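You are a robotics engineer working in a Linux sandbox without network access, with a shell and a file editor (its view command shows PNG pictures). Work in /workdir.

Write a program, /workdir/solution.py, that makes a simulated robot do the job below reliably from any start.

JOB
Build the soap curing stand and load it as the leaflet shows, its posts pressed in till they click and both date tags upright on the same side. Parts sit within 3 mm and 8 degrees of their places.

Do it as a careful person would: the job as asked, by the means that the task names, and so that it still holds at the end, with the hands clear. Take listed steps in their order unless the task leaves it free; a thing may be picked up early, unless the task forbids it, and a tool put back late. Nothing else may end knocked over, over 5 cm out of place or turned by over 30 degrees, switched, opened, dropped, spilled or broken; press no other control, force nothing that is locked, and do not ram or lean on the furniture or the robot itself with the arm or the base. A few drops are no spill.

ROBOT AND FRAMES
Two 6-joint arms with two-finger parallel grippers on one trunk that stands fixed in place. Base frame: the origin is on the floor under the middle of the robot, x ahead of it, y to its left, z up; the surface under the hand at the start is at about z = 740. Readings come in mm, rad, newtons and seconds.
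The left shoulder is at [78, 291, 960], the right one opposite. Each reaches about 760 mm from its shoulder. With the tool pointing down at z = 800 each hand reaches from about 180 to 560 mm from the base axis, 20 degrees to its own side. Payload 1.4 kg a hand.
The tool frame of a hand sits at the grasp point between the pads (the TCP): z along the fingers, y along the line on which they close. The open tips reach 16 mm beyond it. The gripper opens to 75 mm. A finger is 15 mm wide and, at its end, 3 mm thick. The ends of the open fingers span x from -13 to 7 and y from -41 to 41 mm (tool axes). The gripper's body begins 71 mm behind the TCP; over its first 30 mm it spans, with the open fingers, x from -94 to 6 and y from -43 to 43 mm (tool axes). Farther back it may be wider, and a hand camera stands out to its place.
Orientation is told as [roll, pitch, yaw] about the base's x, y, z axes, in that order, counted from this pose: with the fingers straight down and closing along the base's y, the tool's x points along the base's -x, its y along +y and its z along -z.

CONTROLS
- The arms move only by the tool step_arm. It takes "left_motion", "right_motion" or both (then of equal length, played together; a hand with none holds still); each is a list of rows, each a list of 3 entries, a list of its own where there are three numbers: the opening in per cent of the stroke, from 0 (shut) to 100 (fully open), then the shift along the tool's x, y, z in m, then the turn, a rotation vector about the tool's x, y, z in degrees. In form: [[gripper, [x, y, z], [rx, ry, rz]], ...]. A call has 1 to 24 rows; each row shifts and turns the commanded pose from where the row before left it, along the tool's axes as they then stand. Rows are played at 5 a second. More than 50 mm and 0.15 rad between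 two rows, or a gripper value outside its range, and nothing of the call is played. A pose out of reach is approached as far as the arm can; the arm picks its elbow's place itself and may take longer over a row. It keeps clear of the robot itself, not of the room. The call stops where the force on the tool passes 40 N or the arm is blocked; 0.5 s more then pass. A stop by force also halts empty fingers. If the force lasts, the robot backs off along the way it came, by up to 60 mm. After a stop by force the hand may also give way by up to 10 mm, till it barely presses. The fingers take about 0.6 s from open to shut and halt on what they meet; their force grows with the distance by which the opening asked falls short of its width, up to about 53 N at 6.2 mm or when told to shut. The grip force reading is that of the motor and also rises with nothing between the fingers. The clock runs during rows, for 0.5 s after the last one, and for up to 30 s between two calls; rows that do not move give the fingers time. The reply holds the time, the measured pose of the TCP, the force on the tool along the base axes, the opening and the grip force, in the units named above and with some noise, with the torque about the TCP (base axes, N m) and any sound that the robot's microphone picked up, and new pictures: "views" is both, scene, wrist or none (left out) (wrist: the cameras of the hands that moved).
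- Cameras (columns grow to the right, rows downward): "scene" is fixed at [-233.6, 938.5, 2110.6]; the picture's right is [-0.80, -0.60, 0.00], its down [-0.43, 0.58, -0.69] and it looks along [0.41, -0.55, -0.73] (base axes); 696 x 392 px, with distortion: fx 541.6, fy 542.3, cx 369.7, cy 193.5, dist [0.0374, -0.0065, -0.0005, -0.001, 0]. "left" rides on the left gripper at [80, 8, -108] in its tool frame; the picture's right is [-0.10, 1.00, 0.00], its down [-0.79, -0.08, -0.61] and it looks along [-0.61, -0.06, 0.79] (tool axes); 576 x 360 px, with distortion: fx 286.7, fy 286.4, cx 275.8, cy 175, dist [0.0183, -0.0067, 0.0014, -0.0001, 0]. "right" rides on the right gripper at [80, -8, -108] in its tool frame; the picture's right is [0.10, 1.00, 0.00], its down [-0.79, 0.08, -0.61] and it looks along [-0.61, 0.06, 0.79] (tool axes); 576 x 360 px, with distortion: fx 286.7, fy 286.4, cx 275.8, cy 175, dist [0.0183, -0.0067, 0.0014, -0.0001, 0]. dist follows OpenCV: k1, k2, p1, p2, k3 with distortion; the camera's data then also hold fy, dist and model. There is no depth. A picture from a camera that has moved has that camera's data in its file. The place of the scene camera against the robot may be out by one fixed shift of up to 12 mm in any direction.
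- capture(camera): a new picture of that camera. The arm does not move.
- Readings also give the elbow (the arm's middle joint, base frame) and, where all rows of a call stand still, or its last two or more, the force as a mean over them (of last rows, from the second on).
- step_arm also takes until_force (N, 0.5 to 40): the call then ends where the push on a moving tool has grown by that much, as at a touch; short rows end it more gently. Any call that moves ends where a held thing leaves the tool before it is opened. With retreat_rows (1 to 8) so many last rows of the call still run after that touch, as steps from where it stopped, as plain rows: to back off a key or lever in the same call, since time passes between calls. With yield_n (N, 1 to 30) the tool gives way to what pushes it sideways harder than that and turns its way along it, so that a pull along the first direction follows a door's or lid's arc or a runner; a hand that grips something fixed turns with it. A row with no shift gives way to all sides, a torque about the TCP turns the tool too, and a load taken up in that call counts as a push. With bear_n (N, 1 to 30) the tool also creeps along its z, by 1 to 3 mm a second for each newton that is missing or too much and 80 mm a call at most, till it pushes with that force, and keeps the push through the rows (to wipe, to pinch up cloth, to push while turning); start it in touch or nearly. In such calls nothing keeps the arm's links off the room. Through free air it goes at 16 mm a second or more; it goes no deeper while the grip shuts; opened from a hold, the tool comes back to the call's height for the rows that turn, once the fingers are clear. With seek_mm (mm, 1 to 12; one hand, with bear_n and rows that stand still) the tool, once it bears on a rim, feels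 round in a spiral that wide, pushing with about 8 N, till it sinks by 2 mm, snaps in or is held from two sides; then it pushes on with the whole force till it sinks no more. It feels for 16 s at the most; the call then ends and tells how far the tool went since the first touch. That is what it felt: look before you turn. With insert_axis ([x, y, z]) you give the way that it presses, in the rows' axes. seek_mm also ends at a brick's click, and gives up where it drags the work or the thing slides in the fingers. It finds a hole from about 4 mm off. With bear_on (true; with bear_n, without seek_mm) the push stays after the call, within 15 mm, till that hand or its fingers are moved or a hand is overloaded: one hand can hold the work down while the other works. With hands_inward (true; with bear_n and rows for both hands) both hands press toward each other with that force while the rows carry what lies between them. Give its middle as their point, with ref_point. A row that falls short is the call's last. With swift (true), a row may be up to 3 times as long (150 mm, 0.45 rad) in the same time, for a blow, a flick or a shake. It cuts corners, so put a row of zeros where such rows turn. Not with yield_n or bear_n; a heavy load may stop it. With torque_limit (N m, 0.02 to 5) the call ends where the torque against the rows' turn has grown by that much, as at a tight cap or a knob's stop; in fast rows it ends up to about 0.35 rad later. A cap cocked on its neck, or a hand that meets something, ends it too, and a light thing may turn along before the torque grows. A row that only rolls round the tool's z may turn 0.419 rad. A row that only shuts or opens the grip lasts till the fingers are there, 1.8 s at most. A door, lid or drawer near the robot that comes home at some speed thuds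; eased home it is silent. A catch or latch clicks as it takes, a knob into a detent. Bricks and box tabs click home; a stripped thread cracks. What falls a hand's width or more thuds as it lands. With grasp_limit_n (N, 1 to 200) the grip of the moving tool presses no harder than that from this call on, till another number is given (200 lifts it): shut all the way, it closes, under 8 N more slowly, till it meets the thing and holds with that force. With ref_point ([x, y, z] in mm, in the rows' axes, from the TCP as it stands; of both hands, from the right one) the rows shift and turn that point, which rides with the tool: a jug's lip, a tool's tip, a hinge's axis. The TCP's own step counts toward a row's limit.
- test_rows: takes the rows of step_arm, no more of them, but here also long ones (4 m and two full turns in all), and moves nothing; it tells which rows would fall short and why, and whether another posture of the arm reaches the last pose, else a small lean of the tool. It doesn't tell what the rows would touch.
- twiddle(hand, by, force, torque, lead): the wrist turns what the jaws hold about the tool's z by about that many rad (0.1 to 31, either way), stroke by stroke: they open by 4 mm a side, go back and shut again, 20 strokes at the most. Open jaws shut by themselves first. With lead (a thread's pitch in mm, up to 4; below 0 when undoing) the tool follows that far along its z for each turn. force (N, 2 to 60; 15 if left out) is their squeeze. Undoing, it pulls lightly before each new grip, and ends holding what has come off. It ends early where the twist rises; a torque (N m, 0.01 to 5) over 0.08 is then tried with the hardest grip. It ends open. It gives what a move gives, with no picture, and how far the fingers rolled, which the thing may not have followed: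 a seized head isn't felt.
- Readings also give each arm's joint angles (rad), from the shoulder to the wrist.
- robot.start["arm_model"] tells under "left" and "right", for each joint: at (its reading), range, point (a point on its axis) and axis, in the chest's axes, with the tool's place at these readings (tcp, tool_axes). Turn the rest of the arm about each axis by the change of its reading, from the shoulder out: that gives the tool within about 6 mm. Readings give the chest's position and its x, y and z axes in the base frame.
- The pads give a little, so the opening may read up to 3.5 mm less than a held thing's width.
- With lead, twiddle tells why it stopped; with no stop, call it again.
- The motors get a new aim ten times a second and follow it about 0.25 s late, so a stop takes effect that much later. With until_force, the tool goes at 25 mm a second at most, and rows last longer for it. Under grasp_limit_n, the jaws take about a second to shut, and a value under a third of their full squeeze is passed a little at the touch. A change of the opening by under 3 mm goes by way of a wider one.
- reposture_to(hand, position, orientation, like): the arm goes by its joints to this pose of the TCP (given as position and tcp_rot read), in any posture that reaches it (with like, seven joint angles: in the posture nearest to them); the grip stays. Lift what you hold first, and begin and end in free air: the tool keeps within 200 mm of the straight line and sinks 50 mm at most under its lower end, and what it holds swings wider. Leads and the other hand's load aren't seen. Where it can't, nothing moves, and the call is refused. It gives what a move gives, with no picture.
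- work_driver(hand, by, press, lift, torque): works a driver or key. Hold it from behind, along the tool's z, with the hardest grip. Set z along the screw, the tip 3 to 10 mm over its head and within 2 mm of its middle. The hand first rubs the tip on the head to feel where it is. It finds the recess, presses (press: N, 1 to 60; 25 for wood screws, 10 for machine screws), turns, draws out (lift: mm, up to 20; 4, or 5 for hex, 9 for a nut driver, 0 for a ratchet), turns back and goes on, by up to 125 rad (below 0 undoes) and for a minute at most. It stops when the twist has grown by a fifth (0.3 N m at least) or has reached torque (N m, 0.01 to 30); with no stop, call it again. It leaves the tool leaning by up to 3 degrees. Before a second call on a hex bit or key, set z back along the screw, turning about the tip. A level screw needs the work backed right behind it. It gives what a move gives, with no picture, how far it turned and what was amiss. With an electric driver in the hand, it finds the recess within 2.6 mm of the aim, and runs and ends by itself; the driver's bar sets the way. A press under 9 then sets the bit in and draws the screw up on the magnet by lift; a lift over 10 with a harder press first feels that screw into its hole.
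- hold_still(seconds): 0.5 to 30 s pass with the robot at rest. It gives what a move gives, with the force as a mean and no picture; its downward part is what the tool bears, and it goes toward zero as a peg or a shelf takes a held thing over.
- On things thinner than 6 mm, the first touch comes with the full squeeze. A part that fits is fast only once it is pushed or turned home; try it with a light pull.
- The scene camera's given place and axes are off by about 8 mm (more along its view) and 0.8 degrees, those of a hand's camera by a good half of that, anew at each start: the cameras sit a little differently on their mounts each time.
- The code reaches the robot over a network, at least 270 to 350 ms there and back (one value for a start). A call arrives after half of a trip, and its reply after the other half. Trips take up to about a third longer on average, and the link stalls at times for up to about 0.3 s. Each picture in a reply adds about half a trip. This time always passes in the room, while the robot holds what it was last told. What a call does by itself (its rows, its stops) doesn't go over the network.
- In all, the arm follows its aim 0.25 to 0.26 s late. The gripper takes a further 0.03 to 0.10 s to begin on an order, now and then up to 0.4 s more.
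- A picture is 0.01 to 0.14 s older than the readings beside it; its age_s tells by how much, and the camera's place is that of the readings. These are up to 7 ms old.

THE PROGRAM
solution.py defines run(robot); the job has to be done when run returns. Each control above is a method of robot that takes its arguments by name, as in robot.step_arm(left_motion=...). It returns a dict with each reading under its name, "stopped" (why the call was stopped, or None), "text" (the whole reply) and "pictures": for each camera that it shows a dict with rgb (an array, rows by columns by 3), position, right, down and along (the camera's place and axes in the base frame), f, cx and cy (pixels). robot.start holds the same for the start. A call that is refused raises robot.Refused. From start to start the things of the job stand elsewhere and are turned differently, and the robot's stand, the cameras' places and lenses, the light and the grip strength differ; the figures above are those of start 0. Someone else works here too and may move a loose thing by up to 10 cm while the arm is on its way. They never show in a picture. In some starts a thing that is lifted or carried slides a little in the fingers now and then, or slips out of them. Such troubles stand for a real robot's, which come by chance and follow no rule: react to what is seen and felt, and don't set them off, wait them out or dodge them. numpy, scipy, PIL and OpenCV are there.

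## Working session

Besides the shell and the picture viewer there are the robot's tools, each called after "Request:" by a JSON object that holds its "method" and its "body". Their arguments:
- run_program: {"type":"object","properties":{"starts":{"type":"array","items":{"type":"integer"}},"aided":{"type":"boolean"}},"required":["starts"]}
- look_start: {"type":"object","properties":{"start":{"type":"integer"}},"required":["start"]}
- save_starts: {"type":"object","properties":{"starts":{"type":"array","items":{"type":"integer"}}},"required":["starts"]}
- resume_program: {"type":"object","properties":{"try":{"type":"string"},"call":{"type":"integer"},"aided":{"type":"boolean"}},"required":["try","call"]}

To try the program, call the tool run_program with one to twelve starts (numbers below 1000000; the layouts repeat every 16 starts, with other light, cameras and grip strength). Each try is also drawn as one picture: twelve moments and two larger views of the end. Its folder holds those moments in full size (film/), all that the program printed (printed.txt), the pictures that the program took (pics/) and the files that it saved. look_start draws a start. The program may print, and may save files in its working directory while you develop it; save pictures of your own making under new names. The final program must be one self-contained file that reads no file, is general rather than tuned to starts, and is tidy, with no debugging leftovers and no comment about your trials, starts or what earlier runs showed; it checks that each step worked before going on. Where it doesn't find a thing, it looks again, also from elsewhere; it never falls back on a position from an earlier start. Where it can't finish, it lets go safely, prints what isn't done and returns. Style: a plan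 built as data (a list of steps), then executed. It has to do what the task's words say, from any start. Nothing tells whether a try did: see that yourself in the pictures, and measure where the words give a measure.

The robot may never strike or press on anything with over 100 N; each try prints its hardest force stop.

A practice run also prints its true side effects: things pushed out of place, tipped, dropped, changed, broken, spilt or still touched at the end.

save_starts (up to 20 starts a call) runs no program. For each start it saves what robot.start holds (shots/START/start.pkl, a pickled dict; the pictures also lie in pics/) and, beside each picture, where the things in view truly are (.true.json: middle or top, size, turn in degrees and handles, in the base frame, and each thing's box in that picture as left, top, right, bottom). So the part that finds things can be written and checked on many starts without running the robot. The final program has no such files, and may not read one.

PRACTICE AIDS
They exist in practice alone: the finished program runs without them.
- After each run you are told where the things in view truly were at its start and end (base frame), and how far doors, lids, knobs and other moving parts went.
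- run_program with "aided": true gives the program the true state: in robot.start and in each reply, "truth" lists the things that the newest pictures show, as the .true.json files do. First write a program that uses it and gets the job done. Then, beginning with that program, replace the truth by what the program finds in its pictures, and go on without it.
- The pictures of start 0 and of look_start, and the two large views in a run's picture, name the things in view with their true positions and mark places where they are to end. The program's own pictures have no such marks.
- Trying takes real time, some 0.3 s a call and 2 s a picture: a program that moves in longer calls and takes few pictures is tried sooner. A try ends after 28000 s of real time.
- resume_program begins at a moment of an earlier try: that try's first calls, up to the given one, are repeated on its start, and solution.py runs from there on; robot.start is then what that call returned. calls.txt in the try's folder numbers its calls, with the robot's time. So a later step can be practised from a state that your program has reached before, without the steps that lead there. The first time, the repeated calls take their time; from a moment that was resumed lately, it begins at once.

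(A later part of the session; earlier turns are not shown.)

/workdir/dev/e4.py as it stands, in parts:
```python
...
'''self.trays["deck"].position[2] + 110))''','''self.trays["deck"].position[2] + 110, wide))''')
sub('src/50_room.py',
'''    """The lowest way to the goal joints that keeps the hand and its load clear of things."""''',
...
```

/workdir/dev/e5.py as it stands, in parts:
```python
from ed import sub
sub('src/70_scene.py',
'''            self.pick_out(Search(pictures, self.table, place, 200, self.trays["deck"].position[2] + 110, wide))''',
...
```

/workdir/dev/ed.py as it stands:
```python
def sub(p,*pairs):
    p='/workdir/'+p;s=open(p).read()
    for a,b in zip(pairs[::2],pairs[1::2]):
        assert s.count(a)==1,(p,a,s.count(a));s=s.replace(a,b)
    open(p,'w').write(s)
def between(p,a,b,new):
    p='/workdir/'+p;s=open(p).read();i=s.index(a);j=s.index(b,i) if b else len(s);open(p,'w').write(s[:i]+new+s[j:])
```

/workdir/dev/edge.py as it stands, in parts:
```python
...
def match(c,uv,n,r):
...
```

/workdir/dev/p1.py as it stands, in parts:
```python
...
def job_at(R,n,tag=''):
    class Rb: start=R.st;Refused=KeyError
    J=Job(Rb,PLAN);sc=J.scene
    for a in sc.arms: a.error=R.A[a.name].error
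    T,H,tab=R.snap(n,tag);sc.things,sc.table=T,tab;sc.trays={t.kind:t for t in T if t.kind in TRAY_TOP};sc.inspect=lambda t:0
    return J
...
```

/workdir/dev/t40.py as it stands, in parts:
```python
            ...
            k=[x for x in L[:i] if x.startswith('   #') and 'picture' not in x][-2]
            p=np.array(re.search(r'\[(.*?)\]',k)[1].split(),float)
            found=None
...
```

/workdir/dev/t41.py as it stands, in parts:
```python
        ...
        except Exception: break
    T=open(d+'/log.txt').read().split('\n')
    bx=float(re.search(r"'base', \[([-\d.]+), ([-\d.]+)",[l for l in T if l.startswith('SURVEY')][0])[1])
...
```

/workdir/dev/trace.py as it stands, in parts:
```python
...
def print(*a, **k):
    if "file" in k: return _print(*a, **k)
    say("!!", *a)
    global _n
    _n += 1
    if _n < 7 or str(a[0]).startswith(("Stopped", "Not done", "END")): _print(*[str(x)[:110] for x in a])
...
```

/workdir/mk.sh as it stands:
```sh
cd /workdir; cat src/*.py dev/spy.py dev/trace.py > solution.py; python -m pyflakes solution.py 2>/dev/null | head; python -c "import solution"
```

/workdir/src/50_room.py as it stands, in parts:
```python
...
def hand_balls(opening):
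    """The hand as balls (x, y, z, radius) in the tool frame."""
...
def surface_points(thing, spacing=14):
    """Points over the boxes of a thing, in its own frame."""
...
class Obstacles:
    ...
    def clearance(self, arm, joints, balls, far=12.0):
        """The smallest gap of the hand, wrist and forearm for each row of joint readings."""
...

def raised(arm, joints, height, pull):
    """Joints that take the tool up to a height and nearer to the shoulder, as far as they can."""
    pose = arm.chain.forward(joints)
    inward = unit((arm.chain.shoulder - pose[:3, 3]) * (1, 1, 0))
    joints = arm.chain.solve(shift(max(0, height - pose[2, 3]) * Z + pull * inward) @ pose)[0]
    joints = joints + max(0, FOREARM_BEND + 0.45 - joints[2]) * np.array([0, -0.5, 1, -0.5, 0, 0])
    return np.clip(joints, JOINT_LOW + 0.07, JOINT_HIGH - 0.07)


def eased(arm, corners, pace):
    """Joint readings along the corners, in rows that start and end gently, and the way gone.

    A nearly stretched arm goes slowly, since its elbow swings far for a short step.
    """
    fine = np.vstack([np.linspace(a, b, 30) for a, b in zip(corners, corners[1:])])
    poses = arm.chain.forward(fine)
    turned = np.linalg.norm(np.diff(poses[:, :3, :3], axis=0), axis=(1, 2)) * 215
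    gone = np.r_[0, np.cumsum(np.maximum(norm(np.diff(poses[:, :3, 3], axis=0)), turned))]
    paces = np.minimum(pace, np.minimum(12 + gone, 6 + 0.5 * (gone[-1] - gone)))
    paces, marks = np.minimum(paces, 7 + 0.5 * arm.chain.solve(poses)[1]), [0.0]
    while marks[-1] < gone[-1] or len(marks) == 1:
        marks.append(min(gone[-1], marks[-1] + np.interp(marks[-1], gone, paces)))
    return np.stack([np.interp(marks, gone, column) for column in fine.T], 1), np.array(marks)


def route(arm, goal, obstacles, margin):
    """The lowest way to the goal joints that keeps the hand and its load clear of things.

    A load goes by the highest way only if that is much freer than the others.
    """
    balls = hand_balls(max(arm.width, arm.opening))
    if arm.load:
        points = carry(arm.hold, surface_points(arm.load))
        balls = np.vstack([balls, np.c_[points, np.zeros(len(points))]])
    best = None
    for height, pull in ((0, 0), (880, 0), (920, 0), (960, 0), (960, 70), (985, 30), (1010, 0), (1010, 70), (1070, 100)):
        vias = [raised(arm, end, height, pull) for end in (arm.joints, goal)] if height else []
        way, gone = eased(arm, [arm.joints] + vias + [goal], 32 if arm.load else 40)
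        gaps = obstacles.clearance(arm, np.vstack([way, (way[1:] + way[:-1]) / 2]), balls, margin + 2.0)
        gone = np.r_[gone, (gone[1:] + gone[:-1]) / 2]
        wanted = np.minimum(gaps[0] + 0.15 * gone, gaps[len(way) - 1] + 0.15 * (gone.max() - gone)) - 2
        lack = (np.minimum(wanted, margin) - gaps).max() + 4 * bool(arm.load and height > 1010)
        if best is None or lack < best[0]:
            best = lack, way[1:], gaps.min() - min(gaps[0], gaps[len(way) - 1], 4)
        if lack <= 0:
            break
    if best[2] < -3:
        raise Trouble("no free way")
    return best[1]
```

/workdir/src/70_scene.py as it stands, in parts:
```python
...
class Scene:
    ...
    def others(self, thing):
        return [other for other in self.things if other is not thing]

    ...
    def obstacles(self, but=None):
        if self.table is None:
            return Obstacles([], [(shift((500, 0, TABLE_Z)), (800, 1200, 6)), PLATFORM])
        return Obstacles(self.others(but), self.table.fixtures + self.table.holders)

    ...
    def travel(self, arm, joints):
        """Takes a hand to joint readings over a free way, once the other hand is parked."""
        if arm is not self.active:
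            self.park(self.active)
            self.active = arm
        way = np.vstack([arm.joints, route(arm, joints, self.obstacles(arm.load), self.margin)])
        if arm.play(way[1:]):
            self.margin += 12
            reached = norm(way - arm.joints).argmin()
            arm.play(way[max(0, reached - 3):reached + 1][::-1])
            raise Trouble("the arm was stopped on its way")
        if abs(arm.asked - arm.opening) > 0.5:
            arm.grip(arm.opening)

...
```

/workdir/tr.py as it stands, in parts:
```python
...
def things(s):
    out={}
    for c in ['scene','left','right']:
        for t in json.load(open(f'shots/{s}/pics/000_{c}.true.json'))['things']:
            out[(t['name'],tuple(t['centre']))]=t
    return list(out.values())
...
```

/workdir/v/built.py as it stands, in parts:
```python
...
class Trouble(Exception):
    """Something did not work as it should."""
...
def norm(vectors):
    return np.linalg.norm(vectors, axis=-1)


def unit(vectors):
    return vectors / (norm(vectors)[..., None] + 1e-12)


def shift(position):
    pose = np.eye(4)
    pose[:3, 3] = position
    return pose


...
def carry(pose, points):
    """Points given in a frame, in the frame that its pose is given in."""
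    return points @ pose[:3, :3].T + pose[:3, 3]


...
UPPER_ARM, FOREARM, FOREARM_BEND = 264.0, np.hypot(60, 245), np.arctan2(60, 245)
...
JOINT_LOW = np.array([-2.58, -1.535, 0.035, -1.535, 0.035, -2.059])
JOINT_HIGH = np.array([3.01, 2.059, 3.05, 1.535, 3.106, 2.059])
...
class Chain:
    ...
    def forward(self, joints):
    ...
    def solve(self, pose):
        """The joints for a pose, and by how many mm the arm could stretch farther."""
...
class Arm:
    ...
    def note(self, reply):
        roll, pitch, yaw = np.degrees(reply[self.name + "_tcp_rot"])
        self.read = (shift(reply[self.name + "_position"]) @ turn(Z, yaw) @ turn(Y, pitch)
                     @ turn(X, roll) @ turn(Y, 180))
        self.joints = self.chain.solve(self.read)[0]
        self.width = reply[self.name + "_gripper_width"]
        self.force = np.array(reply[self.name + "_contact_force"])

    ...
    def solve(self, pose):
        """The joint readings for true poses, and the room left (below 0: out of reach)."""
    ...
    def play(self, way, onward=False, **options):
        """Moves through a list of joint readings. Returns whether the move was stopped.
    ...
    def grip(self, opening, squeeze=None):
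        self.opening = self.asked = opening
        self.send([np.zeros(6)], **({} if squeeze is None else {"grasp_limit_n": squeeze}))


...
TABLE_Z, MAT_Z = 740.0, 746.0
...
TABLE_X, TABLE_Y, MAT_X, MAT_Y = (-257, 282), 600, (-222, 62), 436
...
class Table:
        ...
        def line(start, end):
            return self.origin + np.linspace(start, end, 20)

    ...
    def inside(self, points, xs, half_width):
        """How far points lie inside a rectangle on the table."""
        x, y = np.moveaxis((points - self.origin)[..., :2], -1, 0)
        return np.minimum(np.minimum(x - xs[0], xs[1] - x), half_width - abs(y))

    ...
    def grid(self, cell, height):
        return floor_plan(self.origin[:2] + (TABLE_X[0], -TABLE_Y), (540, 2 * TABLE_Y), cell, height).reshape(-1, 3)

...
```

```bash
cd /workdir && cp -r src dev/src_036 && cd dev && python - <<'E'
from ed import sub,between
between('src/50_room.py','def raised(','def eased(','''def nudged(arm, joints, step):
    """Joints that shift the tool by a step, as far as they can."""
    joints = arm.chain.solve(shift(step) @ arm.chain.forward(joints))[0]
    joints = joints + max(0, FOREARM_BEND + 0.45 - joints[2]) * np.array([0, -0.5, 1, -0.5, 0, 0])
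    return np.clip(joints, JOINT_LOW + 0.07, JOINT_HIGH - 0.07)


def raised(arm, joints, height, pull):
    """Joints that take the tool up to a height and nearer to the shoulder."""
    position = arm.chain.forward(joints)[:3, 3]
    inward = unit((arm.chain.shoulder - position) * (1, 1, 0))
    return nudged(arm, joints, max(0, height - position[2]) * Z + pull * inward)


''')
between('src/50_room.py','def route(',None,'''# lack and cramp are the largest and the summed want of room on a way, worst its smallest gap against that at its ends.
Way = namedtuple("Way", "vias rows lack cramp worst")
# Heights of the ways to try, and how far they are drawn towards the shoulder.
LEVELS = ((880, 0), (920, 0), (960, 0), (960, 70), (985, 30), (1010, 0), (1010, 70), (1070, 100))


class Router:
    """Finds a way to the goal joints that keeps a hand and its load clear of things."""

    def __init__(self, arm, goal, obstacles, margin):
        self.arm, self.goal, self.obstacles, self.margin = arm, goal, obstacles, margin
        self.balls = hand_balls(max(arm.width, arm.opening))
        if arm.load:
            points = carry(arm.hold, surface_points(arm.load))
            self.balls = np.vstack([self.balls, np.c_[points, np.zeros(len(points))]])

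    def over(self, vias):
        """The way over some corners. The room that is wanted grows with the distance from its ends."""
        arm, margin = self.arm, self.margin
        rows, gone = eased(arm, [arm.joints, *vias, self.goal], 32 if arm.load else 40)
        gaps = self.obstacles.clearance(arm, np.vstack([rows, (rows[1:] + rows[:-1]) / 2]), self.balls, margin + 10.0)
        gone, first, last = np.r_[gone, (gone[1:] + gone[:-1]) / 2], gaps[0], gaps[len(rows) - 1]
        needed, ample = (np.minimum(first + slope * gone, last + slope * (gone.max() - gone)) for slope in (0.15, 0.35))
        return Way(vias, rows, (np.minimum(needed - 2, margin) - gaps).max(),
                   (np.minimum(ample, margin + 10) - gaps).clip(0).sum(), gaps.min() - min(first, last, 4))

    def lowest(self):
        """The lowest free way. A load goes by the highest one only if that is much freer than the others."""
        arm, ways = self.arm, [self.over([])]
        for height, pull in LEVELS:
            if ways[-1].lack > 0:
                ways.append(self.over([raised(arm, end, height, pull) for end in (arm.joints, self.goal)]))
        if arm.load and len(ways) > len(LEVELS):
            ways[-1] = ways[-1]._replace(lack=ways[-1].lack + 4)
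        way = min(ways, key=lambda way: way.lack)
        if way.worst < -3:
            raise Trouble("no free way")
        return way

    def careful(self, way, table):
        """Bends a way so that the load stays low and well inside the table's edges, where there is ample room."""
        def cost(way):
            places = self.arm.chain.forward(way.rows)[:, :3, 3]
            near_edge = table.inside(places, TABLE_X, TABLE_Y).clip(0) / (16 + 0.3 * (places[:, 2] - TABLE_Z))
            return np.exp(-near_edge ** 1.3).sum() + 0.03 * way.cramp + 0.015 * len(way.rows)

        def variants(vias, k):
            height, ahead = self.arm.chain.forward(vias[k])[2, 3], vias[k + 1] - vias[k]
            drop = np.clip(height - LEVELS[0][0], 0, 35) * Z
            for via in [nudged(self.arm, vias[k], step) for step in (40 * X, 40 * X - drop, -drop)] + [vias[k] + ahead / 3]:
                yield self.over([*vias[:k], via, *vias[k + 1:]])

        if not way.vias:
            return way
        allowed, way = max(way.lack, 0), way._replace(vias=list(np.linspace(*way.vias, 4)))
        for _ in range(5):
            before = cost(way)
            for k in range(3):
                way = min([way] + [other for other in variants(way.vias, k) if other.lack <= allowed], key=cost)
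            if cost(way) > before - 0.1:
                break
        return way
''')
sub('src/70_scene.py','''        way = np.vstack([arm.joints, route(arm, joints, self.obstacles(arm.load), self.margin)])
        if arm.play(way[1:]):
''','''        router = Router(arm, joints, self.obstacles(arm.load), self.margin)
        way = (router.careful(router.lowest(), self.table) if arm.load else router.lowest()).rows
        if arm.play(way[1:]):
''')
E
cat > t42.py <<'E'
import os;os.environ['NOWB']='1'
from p1 import *
import re,sys
tot=np.zeros(4);PL=[]
def risk(arm,way,tab):
    P=arm.chain.forward(way.rows)[:,:3,3];e=P[:,0]-tab.origin[0]+257
    return np.exp(-(np.maximum(e,0)/(25+0.3*(P[:,2]-770).clip(0)))**1.3).sum(),P,e
for run in sys.argv[1:]:
    R=Run(run);T=open(R.d+'/log.txt').read().split('\n');last=0;moves=[]
    for l in T:
        m=re.match(r'   #(\d+)',l)
        if m: last=int(m[1])
        if l.startswith('MOVE'): moves.append((last,l))
    for (n,l),(n2,_) in zip(moves,moves[1:]+[(len(R.L)-1,'')]):
        g=[i for i in range(n+1,n2) if 'grasp_limit_n' in R.L[i][1]]
        if not g: continue
        c=[i for i in range(g[0]+2,n2) if R.L[i][0]=='capture']
        ld=[x for x in R.S if x[1]=='load' and c and x[0]>=c[0] and x[0]<n2]
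        if not ld: continue
        J=job_at(R,n,'move');sc=J.scene;arm=[a for a in sc.arms if a.name in l][0]
        pos=np.array(re.search(r'\[(.*?)\]',l)[1].split(),float)
        thing=min(sc.things,key=lambda t:norm(t.position-pos))
        e=ld[0][0]-1
        arm.note(R.L[e][2]);goal=arm.joints;arm.note(R.L[g[0]+1][2]);arm.opening=0;arm.load=thing;arm.hold=dict(ld[0][4])[arm.name]
        r=Router(arm,goal,sc.obstacles(thing),22);t0=time.time()
        try: a=r.lowest()
        except Trouble: print('no way');continue
        b=r.careful(a,sc.table);dt=time.time()-t0
        ra,Pa,ea=risk(arm,a,sc.table);rb,Pb,eb=risk(arm,b,sc.table);tot+=(ra,rb,a.cramp,b.cramp)
        PL.append((Pa,Pb,sc.table.origin,ra,rb,thing.name))
        if os.environ.get('V'): print(thing.name.ljust(14),arm.name[0],'rows %d>%d risk %.1f>%.1f lack %.1f>%.1f cramp %d>%d top %d>%d  %.1fs'%(len(a.rows),len(b.rows),ra,rb,a.lack,b.lack,a.cramp,b.cramp,Pa[:,2].max(),Pb[:,2].max(),dt))
    print(run,tot)
PL.sort(key=lambda p:-p[3]);ims=[]
for Pa,Pb,o,ra,rb,name in PL[:16]:
    im=np.full((300,330,3),255,np.uint8)
    top=lambda P:np.c_[165-(P[:,1]-o[1])/3.2,60-(P[:,0]-o[0])/3.2].astype(np.int32)
    side=lambda P:np.c_[165-(P[:,1]-o[1])/3.2,295-(P[:,2]-740)/2.6].astype(np.int32)
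    cv2.line(im,(0,140),(330,140),(0,0,0));cv2.rectangle(im,(110,45),(220,75),(150,100,0));cv2.rectangle(im,(110,232),(220,295),(150,100,0))
    for P,c in ((Pa,(255,0,0)),(Pb,(0,150,0))):
        for f in (top,side):
            cv2.polylines(im,[f(P)],False,c)
            for u in f(P): cv2.circle(im,tuple(u.tolist()),2,c,-1)
    cv2.putText(im,'%s %.1f>%.1f'%(name,ra,rb),(4,16),0,.5,(0,0,0),1);ims.append(im)
grid(ims,4)
E
V=1 timeout 500 python t42.py 035_start130 034_start129 035_start136
```

```text
clay soap      r rows 22>21 risk 3.3>1.4 lack -2.0>-1.1 cramp 0>6 top 885>880  0.5s
charcoal soap  r rows 22>22 risk 0.0>0.0 lack -0.5>-0.5 cramp 88>88 top 879>879  0.2s
charcoal soap  l rows 19>18 risk 0.0>0.0 lack -2.0>-2.0 cramp 0>0 top 879>879  0.2s
charcoal soap  r rows 55>51 risk 0.1>0.0 lack -2.0>-2.0 cramp 36>36 top 956>956  0.9s
clay soap      l rows 39>35 risk 1.4>0.4 lack 1.5>-1.2 cramp 55>23 top 1009>1007  1.4s
clay soap      r rows 16>15 risk 0.0>0.0 lack -1.1>-1.7 cramp 54>36 top 881>881  0.3s
clay soap      r rows 38>33 risk 1.0>0.4 lack -2.0>-2.0 cramp 16>18 top 959>957  0.8s
clay soap      r rows 24>20 risk 0.1>0.0 lack -2.0>-2.0 cramp 8>8 top 920>920  0.2s
blue tag       r rows 19>18 risk 1.1>0.4 lack -2.0>-2.0 cramp 43>43 top 881>881  0.4s
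post           r rows 44>42 risk 2.8>1.7 lack -2.0>-2.0 cramp 17>12 top 921>921  0.9s
post           r rows 28>27 risk 1.6>0.9 lack -2.0>-2.0 cramp 38>21 top 879>879  0.7s
post           r rows 46>57 risk 6.0>1.9 lack -2.0>-2.0 cramp 10>15 top 919>917  1.9s
post           r rows 49>35 risk 7.9>1.9 lack -0.8>-0.6 cramp 15>17 top 959>959  1.8s
deck           r rows 13>13 risk 0.8>0.6 lack -1.0>-1.5 cramp 15>13 top 970>966  1.2s
rose soap      r rows 21>19 risk 1.7>0.7 lack -1.0>-1.1 cramp 29>33 top 960>961  0.5s
honey soap     r rows 27>25 risk 9.5>1.3 lack 3.7>-2.0 cramp 79>19 top 1009>1009  1.4s
honey soap     r rows 20>24 risk 0.8>0.5 lack -2.0>-2.0 cramp 36>2 top 986>991  1.0s
rose soap      l rows 21>19 risk 0.2>0.1 lack -2.0>-2.0 cramp 3>1 top 968>958  0.6s
honey soap     r rows 21>19 risk 0.8>0.2 lack 16.2>3.8 cramp 174>51 top 958>959  1.2s
rose soap      l rows 40>34 risk 4.8>3.2 lack -2.0>-2.0 cramp 0>4 top 957>958  1.1s
rose soap      r rows 30>24 risk 4.5>1.2 lack -1.0>-0.6 cramp 20>21 top 990>987  1.4s
orange tag     r rows 41>35 risk 16.9>2.1 lack -2.0>-2.0 cramp 0>0 top 963>961  1.6s
035_start130 [ 65.5   19.02 745.99 477.74]
clay soap      l rows 24>24 risk 0.0>0.0 lack -2.0>-2.0 cramp 0>0 top 880>880  0.2s
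clay soap      l rows 35>32 risk 0.2>0.1 lack -0.0>-1.4 cramp 29>23 top 918>916  0.5s
charcoal soap  r rows 23>24 risk 0.0>0.0 lack 1.3>1.3 cramp 61>59 top 879>880  0.3s
charcoal soap  r rows 38>45 risk 9.0>5.7 lack -0.8>-0.4 cramp 42>62 top 958>949  1.3s
clay soap      r rows 25>22 risk 0.0>0.0 lack -2.0>-2.0 cramp 0>0 top 879>879  0.2s
charcoal soap  r rows 24>18 risk 0.0>0.0 lack -1.2>-0.6 cramp 14>14 top 923>921  0.3s
blue tag       r rows 43>44 risk 2.6>0.6 lack -2.0>-2.0 cramp 77>77 top 886>884  1.1s
post           l rows 28>26 risk 2.0>0.5 lack -2.0>-2.0 cramp 3>0 top 928>915  0.7s
post           r rows 35>30 risk 3.4>1.9 lack -1.9>-2.0 cramp 10>12 top 919>919  0.7s
post           l rows 18>20 risk 1.3>0.5 lack -2.0>-2.0 cramp 7>0 top 884>881  0.5s
post           r rows 28>26 risk 6.3>1.9 lack -1.3>-1.2 cramp 12>11 top 969>960  0.9s
deck           r rows 14>13 risk 0.8>0.6 lack -2.0>-2.0 cramp 12>8 top 966>964  1.0s
honey soap     r rows 22>18 risk 1.1>0.3 lack 5.5>-2.0 cramp 93>0 top 959>956  0.6s
honey soap     r rows 27>26 risk 1.6>0.3 lack -1.6>-1.7 cramp 54>52 top 971>969  0.7s
rose soap      l rows 26>21 risk 1.0>0.1 lack -2.0>-2.0 cramp 0>0 top 967>953  0.8s
rose soap      l rows 21>20 risk 0.3>0.2 lack -2.0>-2.0 cramp 0>0 top 984>984  0.2s
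rose soap      r rows 22>22 risk 2.2>0.8 lack -0.6>-0.1 cramp 18>18 top 984>988  1.0s
honey soap     r rows 33>30 risk 1.2>1.0 lack 5.8>5.4 cramp 161>156 top 1007>1009  0.9s
orange tag     r rows 20>18 risk 2.8>0.9 lack -2.0>-2.0 cramp 34>33 top 961>960  0.4s
034_start129 [ 101.44   34.7  1380.33 1009.4 ]
charcoal soap  r rows 18>16 risk 0.0>0.0 lack -2.0>-2.0 cramp 0>0 top 879>879  0.1s
clay soap      r rows 29>27 risk 0.8>0.2 lack -0.3>-0.3 cramp 39>41 top 959>944  0.3s
charcoal soap  l rows 13>12 risk 0.0>0.0 lack -2.0>-2.0 cramp 8>0 top 880>880  0.2s
clay soap      l rows 24>23 risk 0.4>0.1 lack -2.0>-2.0 cramp 3>3 top 932>919  0.7s
clay soap      r rows 27>24 risk 0.1>0.1 lack -1.1>-2.0 cramp 67>0 top 928>928  0.4s
charcoal soap  r rows 39>35 risk 3.0>0.5 lack -2.0>-2.0 cramp 0>0 top 920>919  1.0s
charcoal soap  r rows 20>19 risk 0.1>0.1 lack -2.0>-2.0 cramp 25>25 top 886>886  0.2s
blue tag       r rows 40>43 risk 2.4>0.7 lack -1.5>-1.5 cramp 153>160 top 886>885  0.7s
post           r rows 51>47 risk 6.4>5.8 lack -2.0>-2.0 cramp 6>18 top 959>959  1.0s
post           l rows 24>22 risk 2.6>1.1 lack -0.4>-0.1 cramp 20>21 top 970>952  0.3s
post           l rows 11>11 risk 0.5>0.5 lack -2.0>-2.0 cramp 22>22 top 859>859  0.0s
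post           r rows 28>23 risk 2.2>0.6 lack -2.0>-2.0 cramp 10>10 top 919>919  0.7s
deck           r rows 14>13 risk 0.9>0.5 lack -2.0>-2.0 cramp 0>0 top 969>964  1.4s
honey soap     r rows 20>17 risk 0.5>0.2 lack -2.0>-2.0 cramp 0>0 top 961>959  0.3s
honey soap     r rows 35>31 risk 7.7>1.4 lack 11.8>11.8 cramp 248>169 top 958>959  1.6s
honey soap     r rows 35>41 risk 0.5>0.4 lack -0.5>-2.0 cramp 116>57 top 984>990  1.8s
rose soap      l rows 28>25 risk 0.8>0.5 lack 3.6>3.4 cramp 45>45 top 1009>1000  0.8s
rose soap      r rows 36>33 risk 4.4>0.6 lack -2.0>-2.0 cramp 16>15 top 996>996  1.5s
rose soap      l rows 29>20 risk 0.1>0.1 lack -1.0>-1.4 cramp 16>15 top 958>959  0.4s
orange tag     r rows 46>42 risk 7.5>2.0 lack -2.0>-2.0 cramp 82>82 top 967>963  1.4s
035_start136 [ 142.31   50.09 2264.71 1701.05]
```

View /workdir/v/a.png

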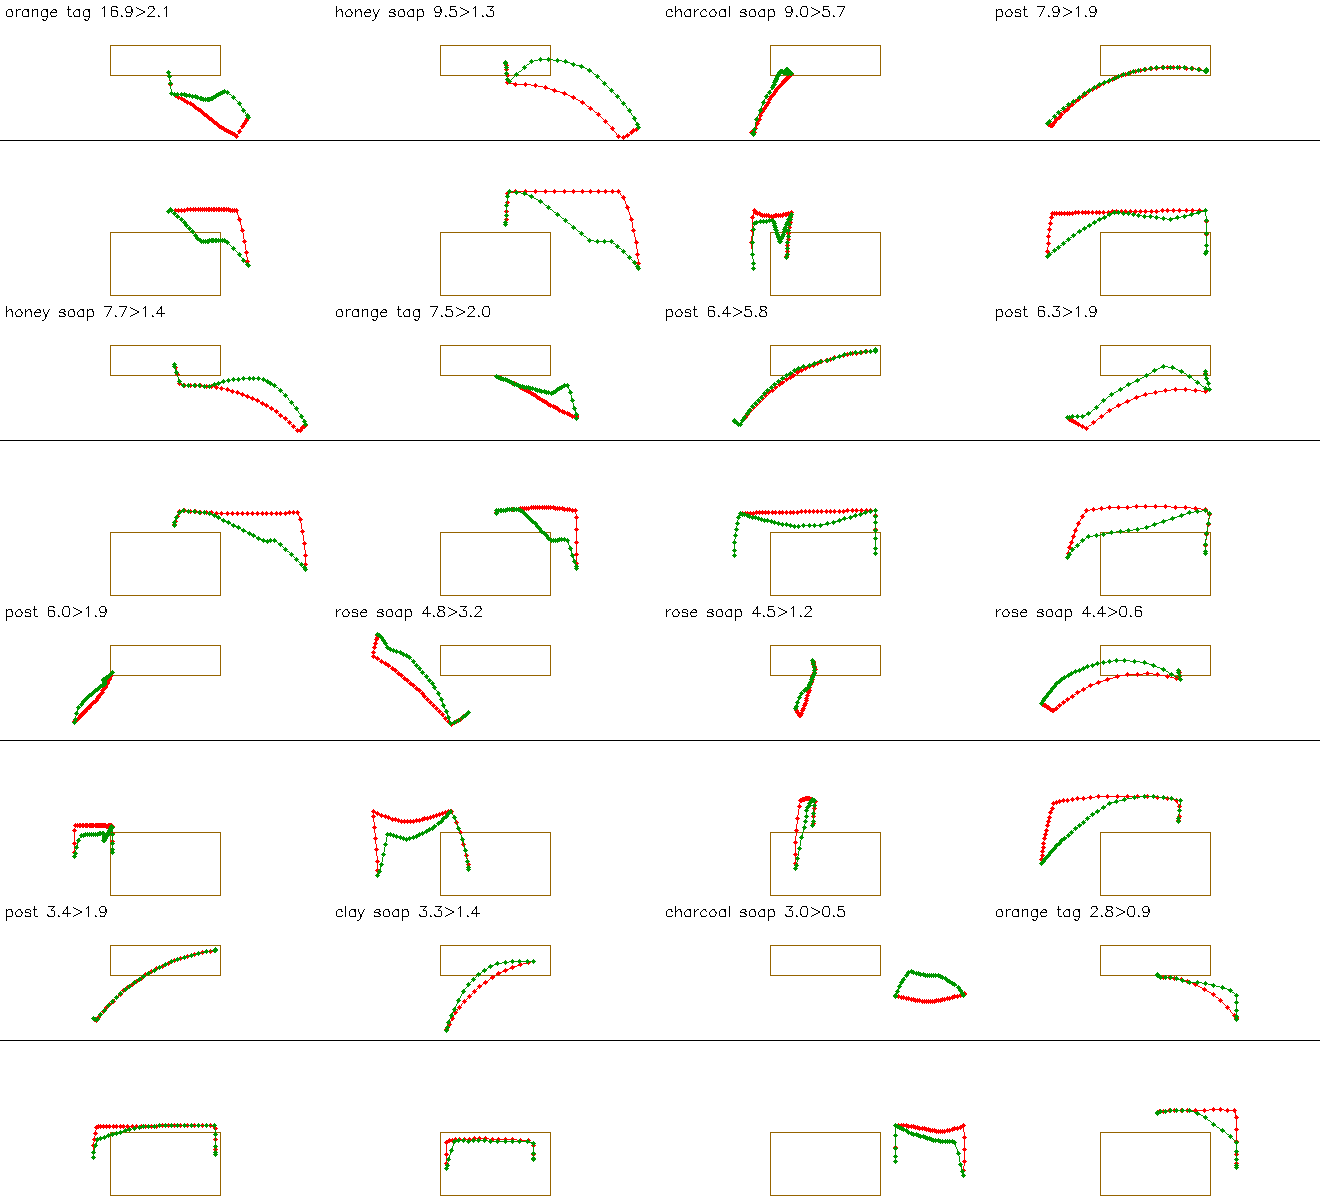

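```bash
cd /workdir && cp solution.py dev/solution_036.py && sh mk.sh
```

```text
(no output)
```

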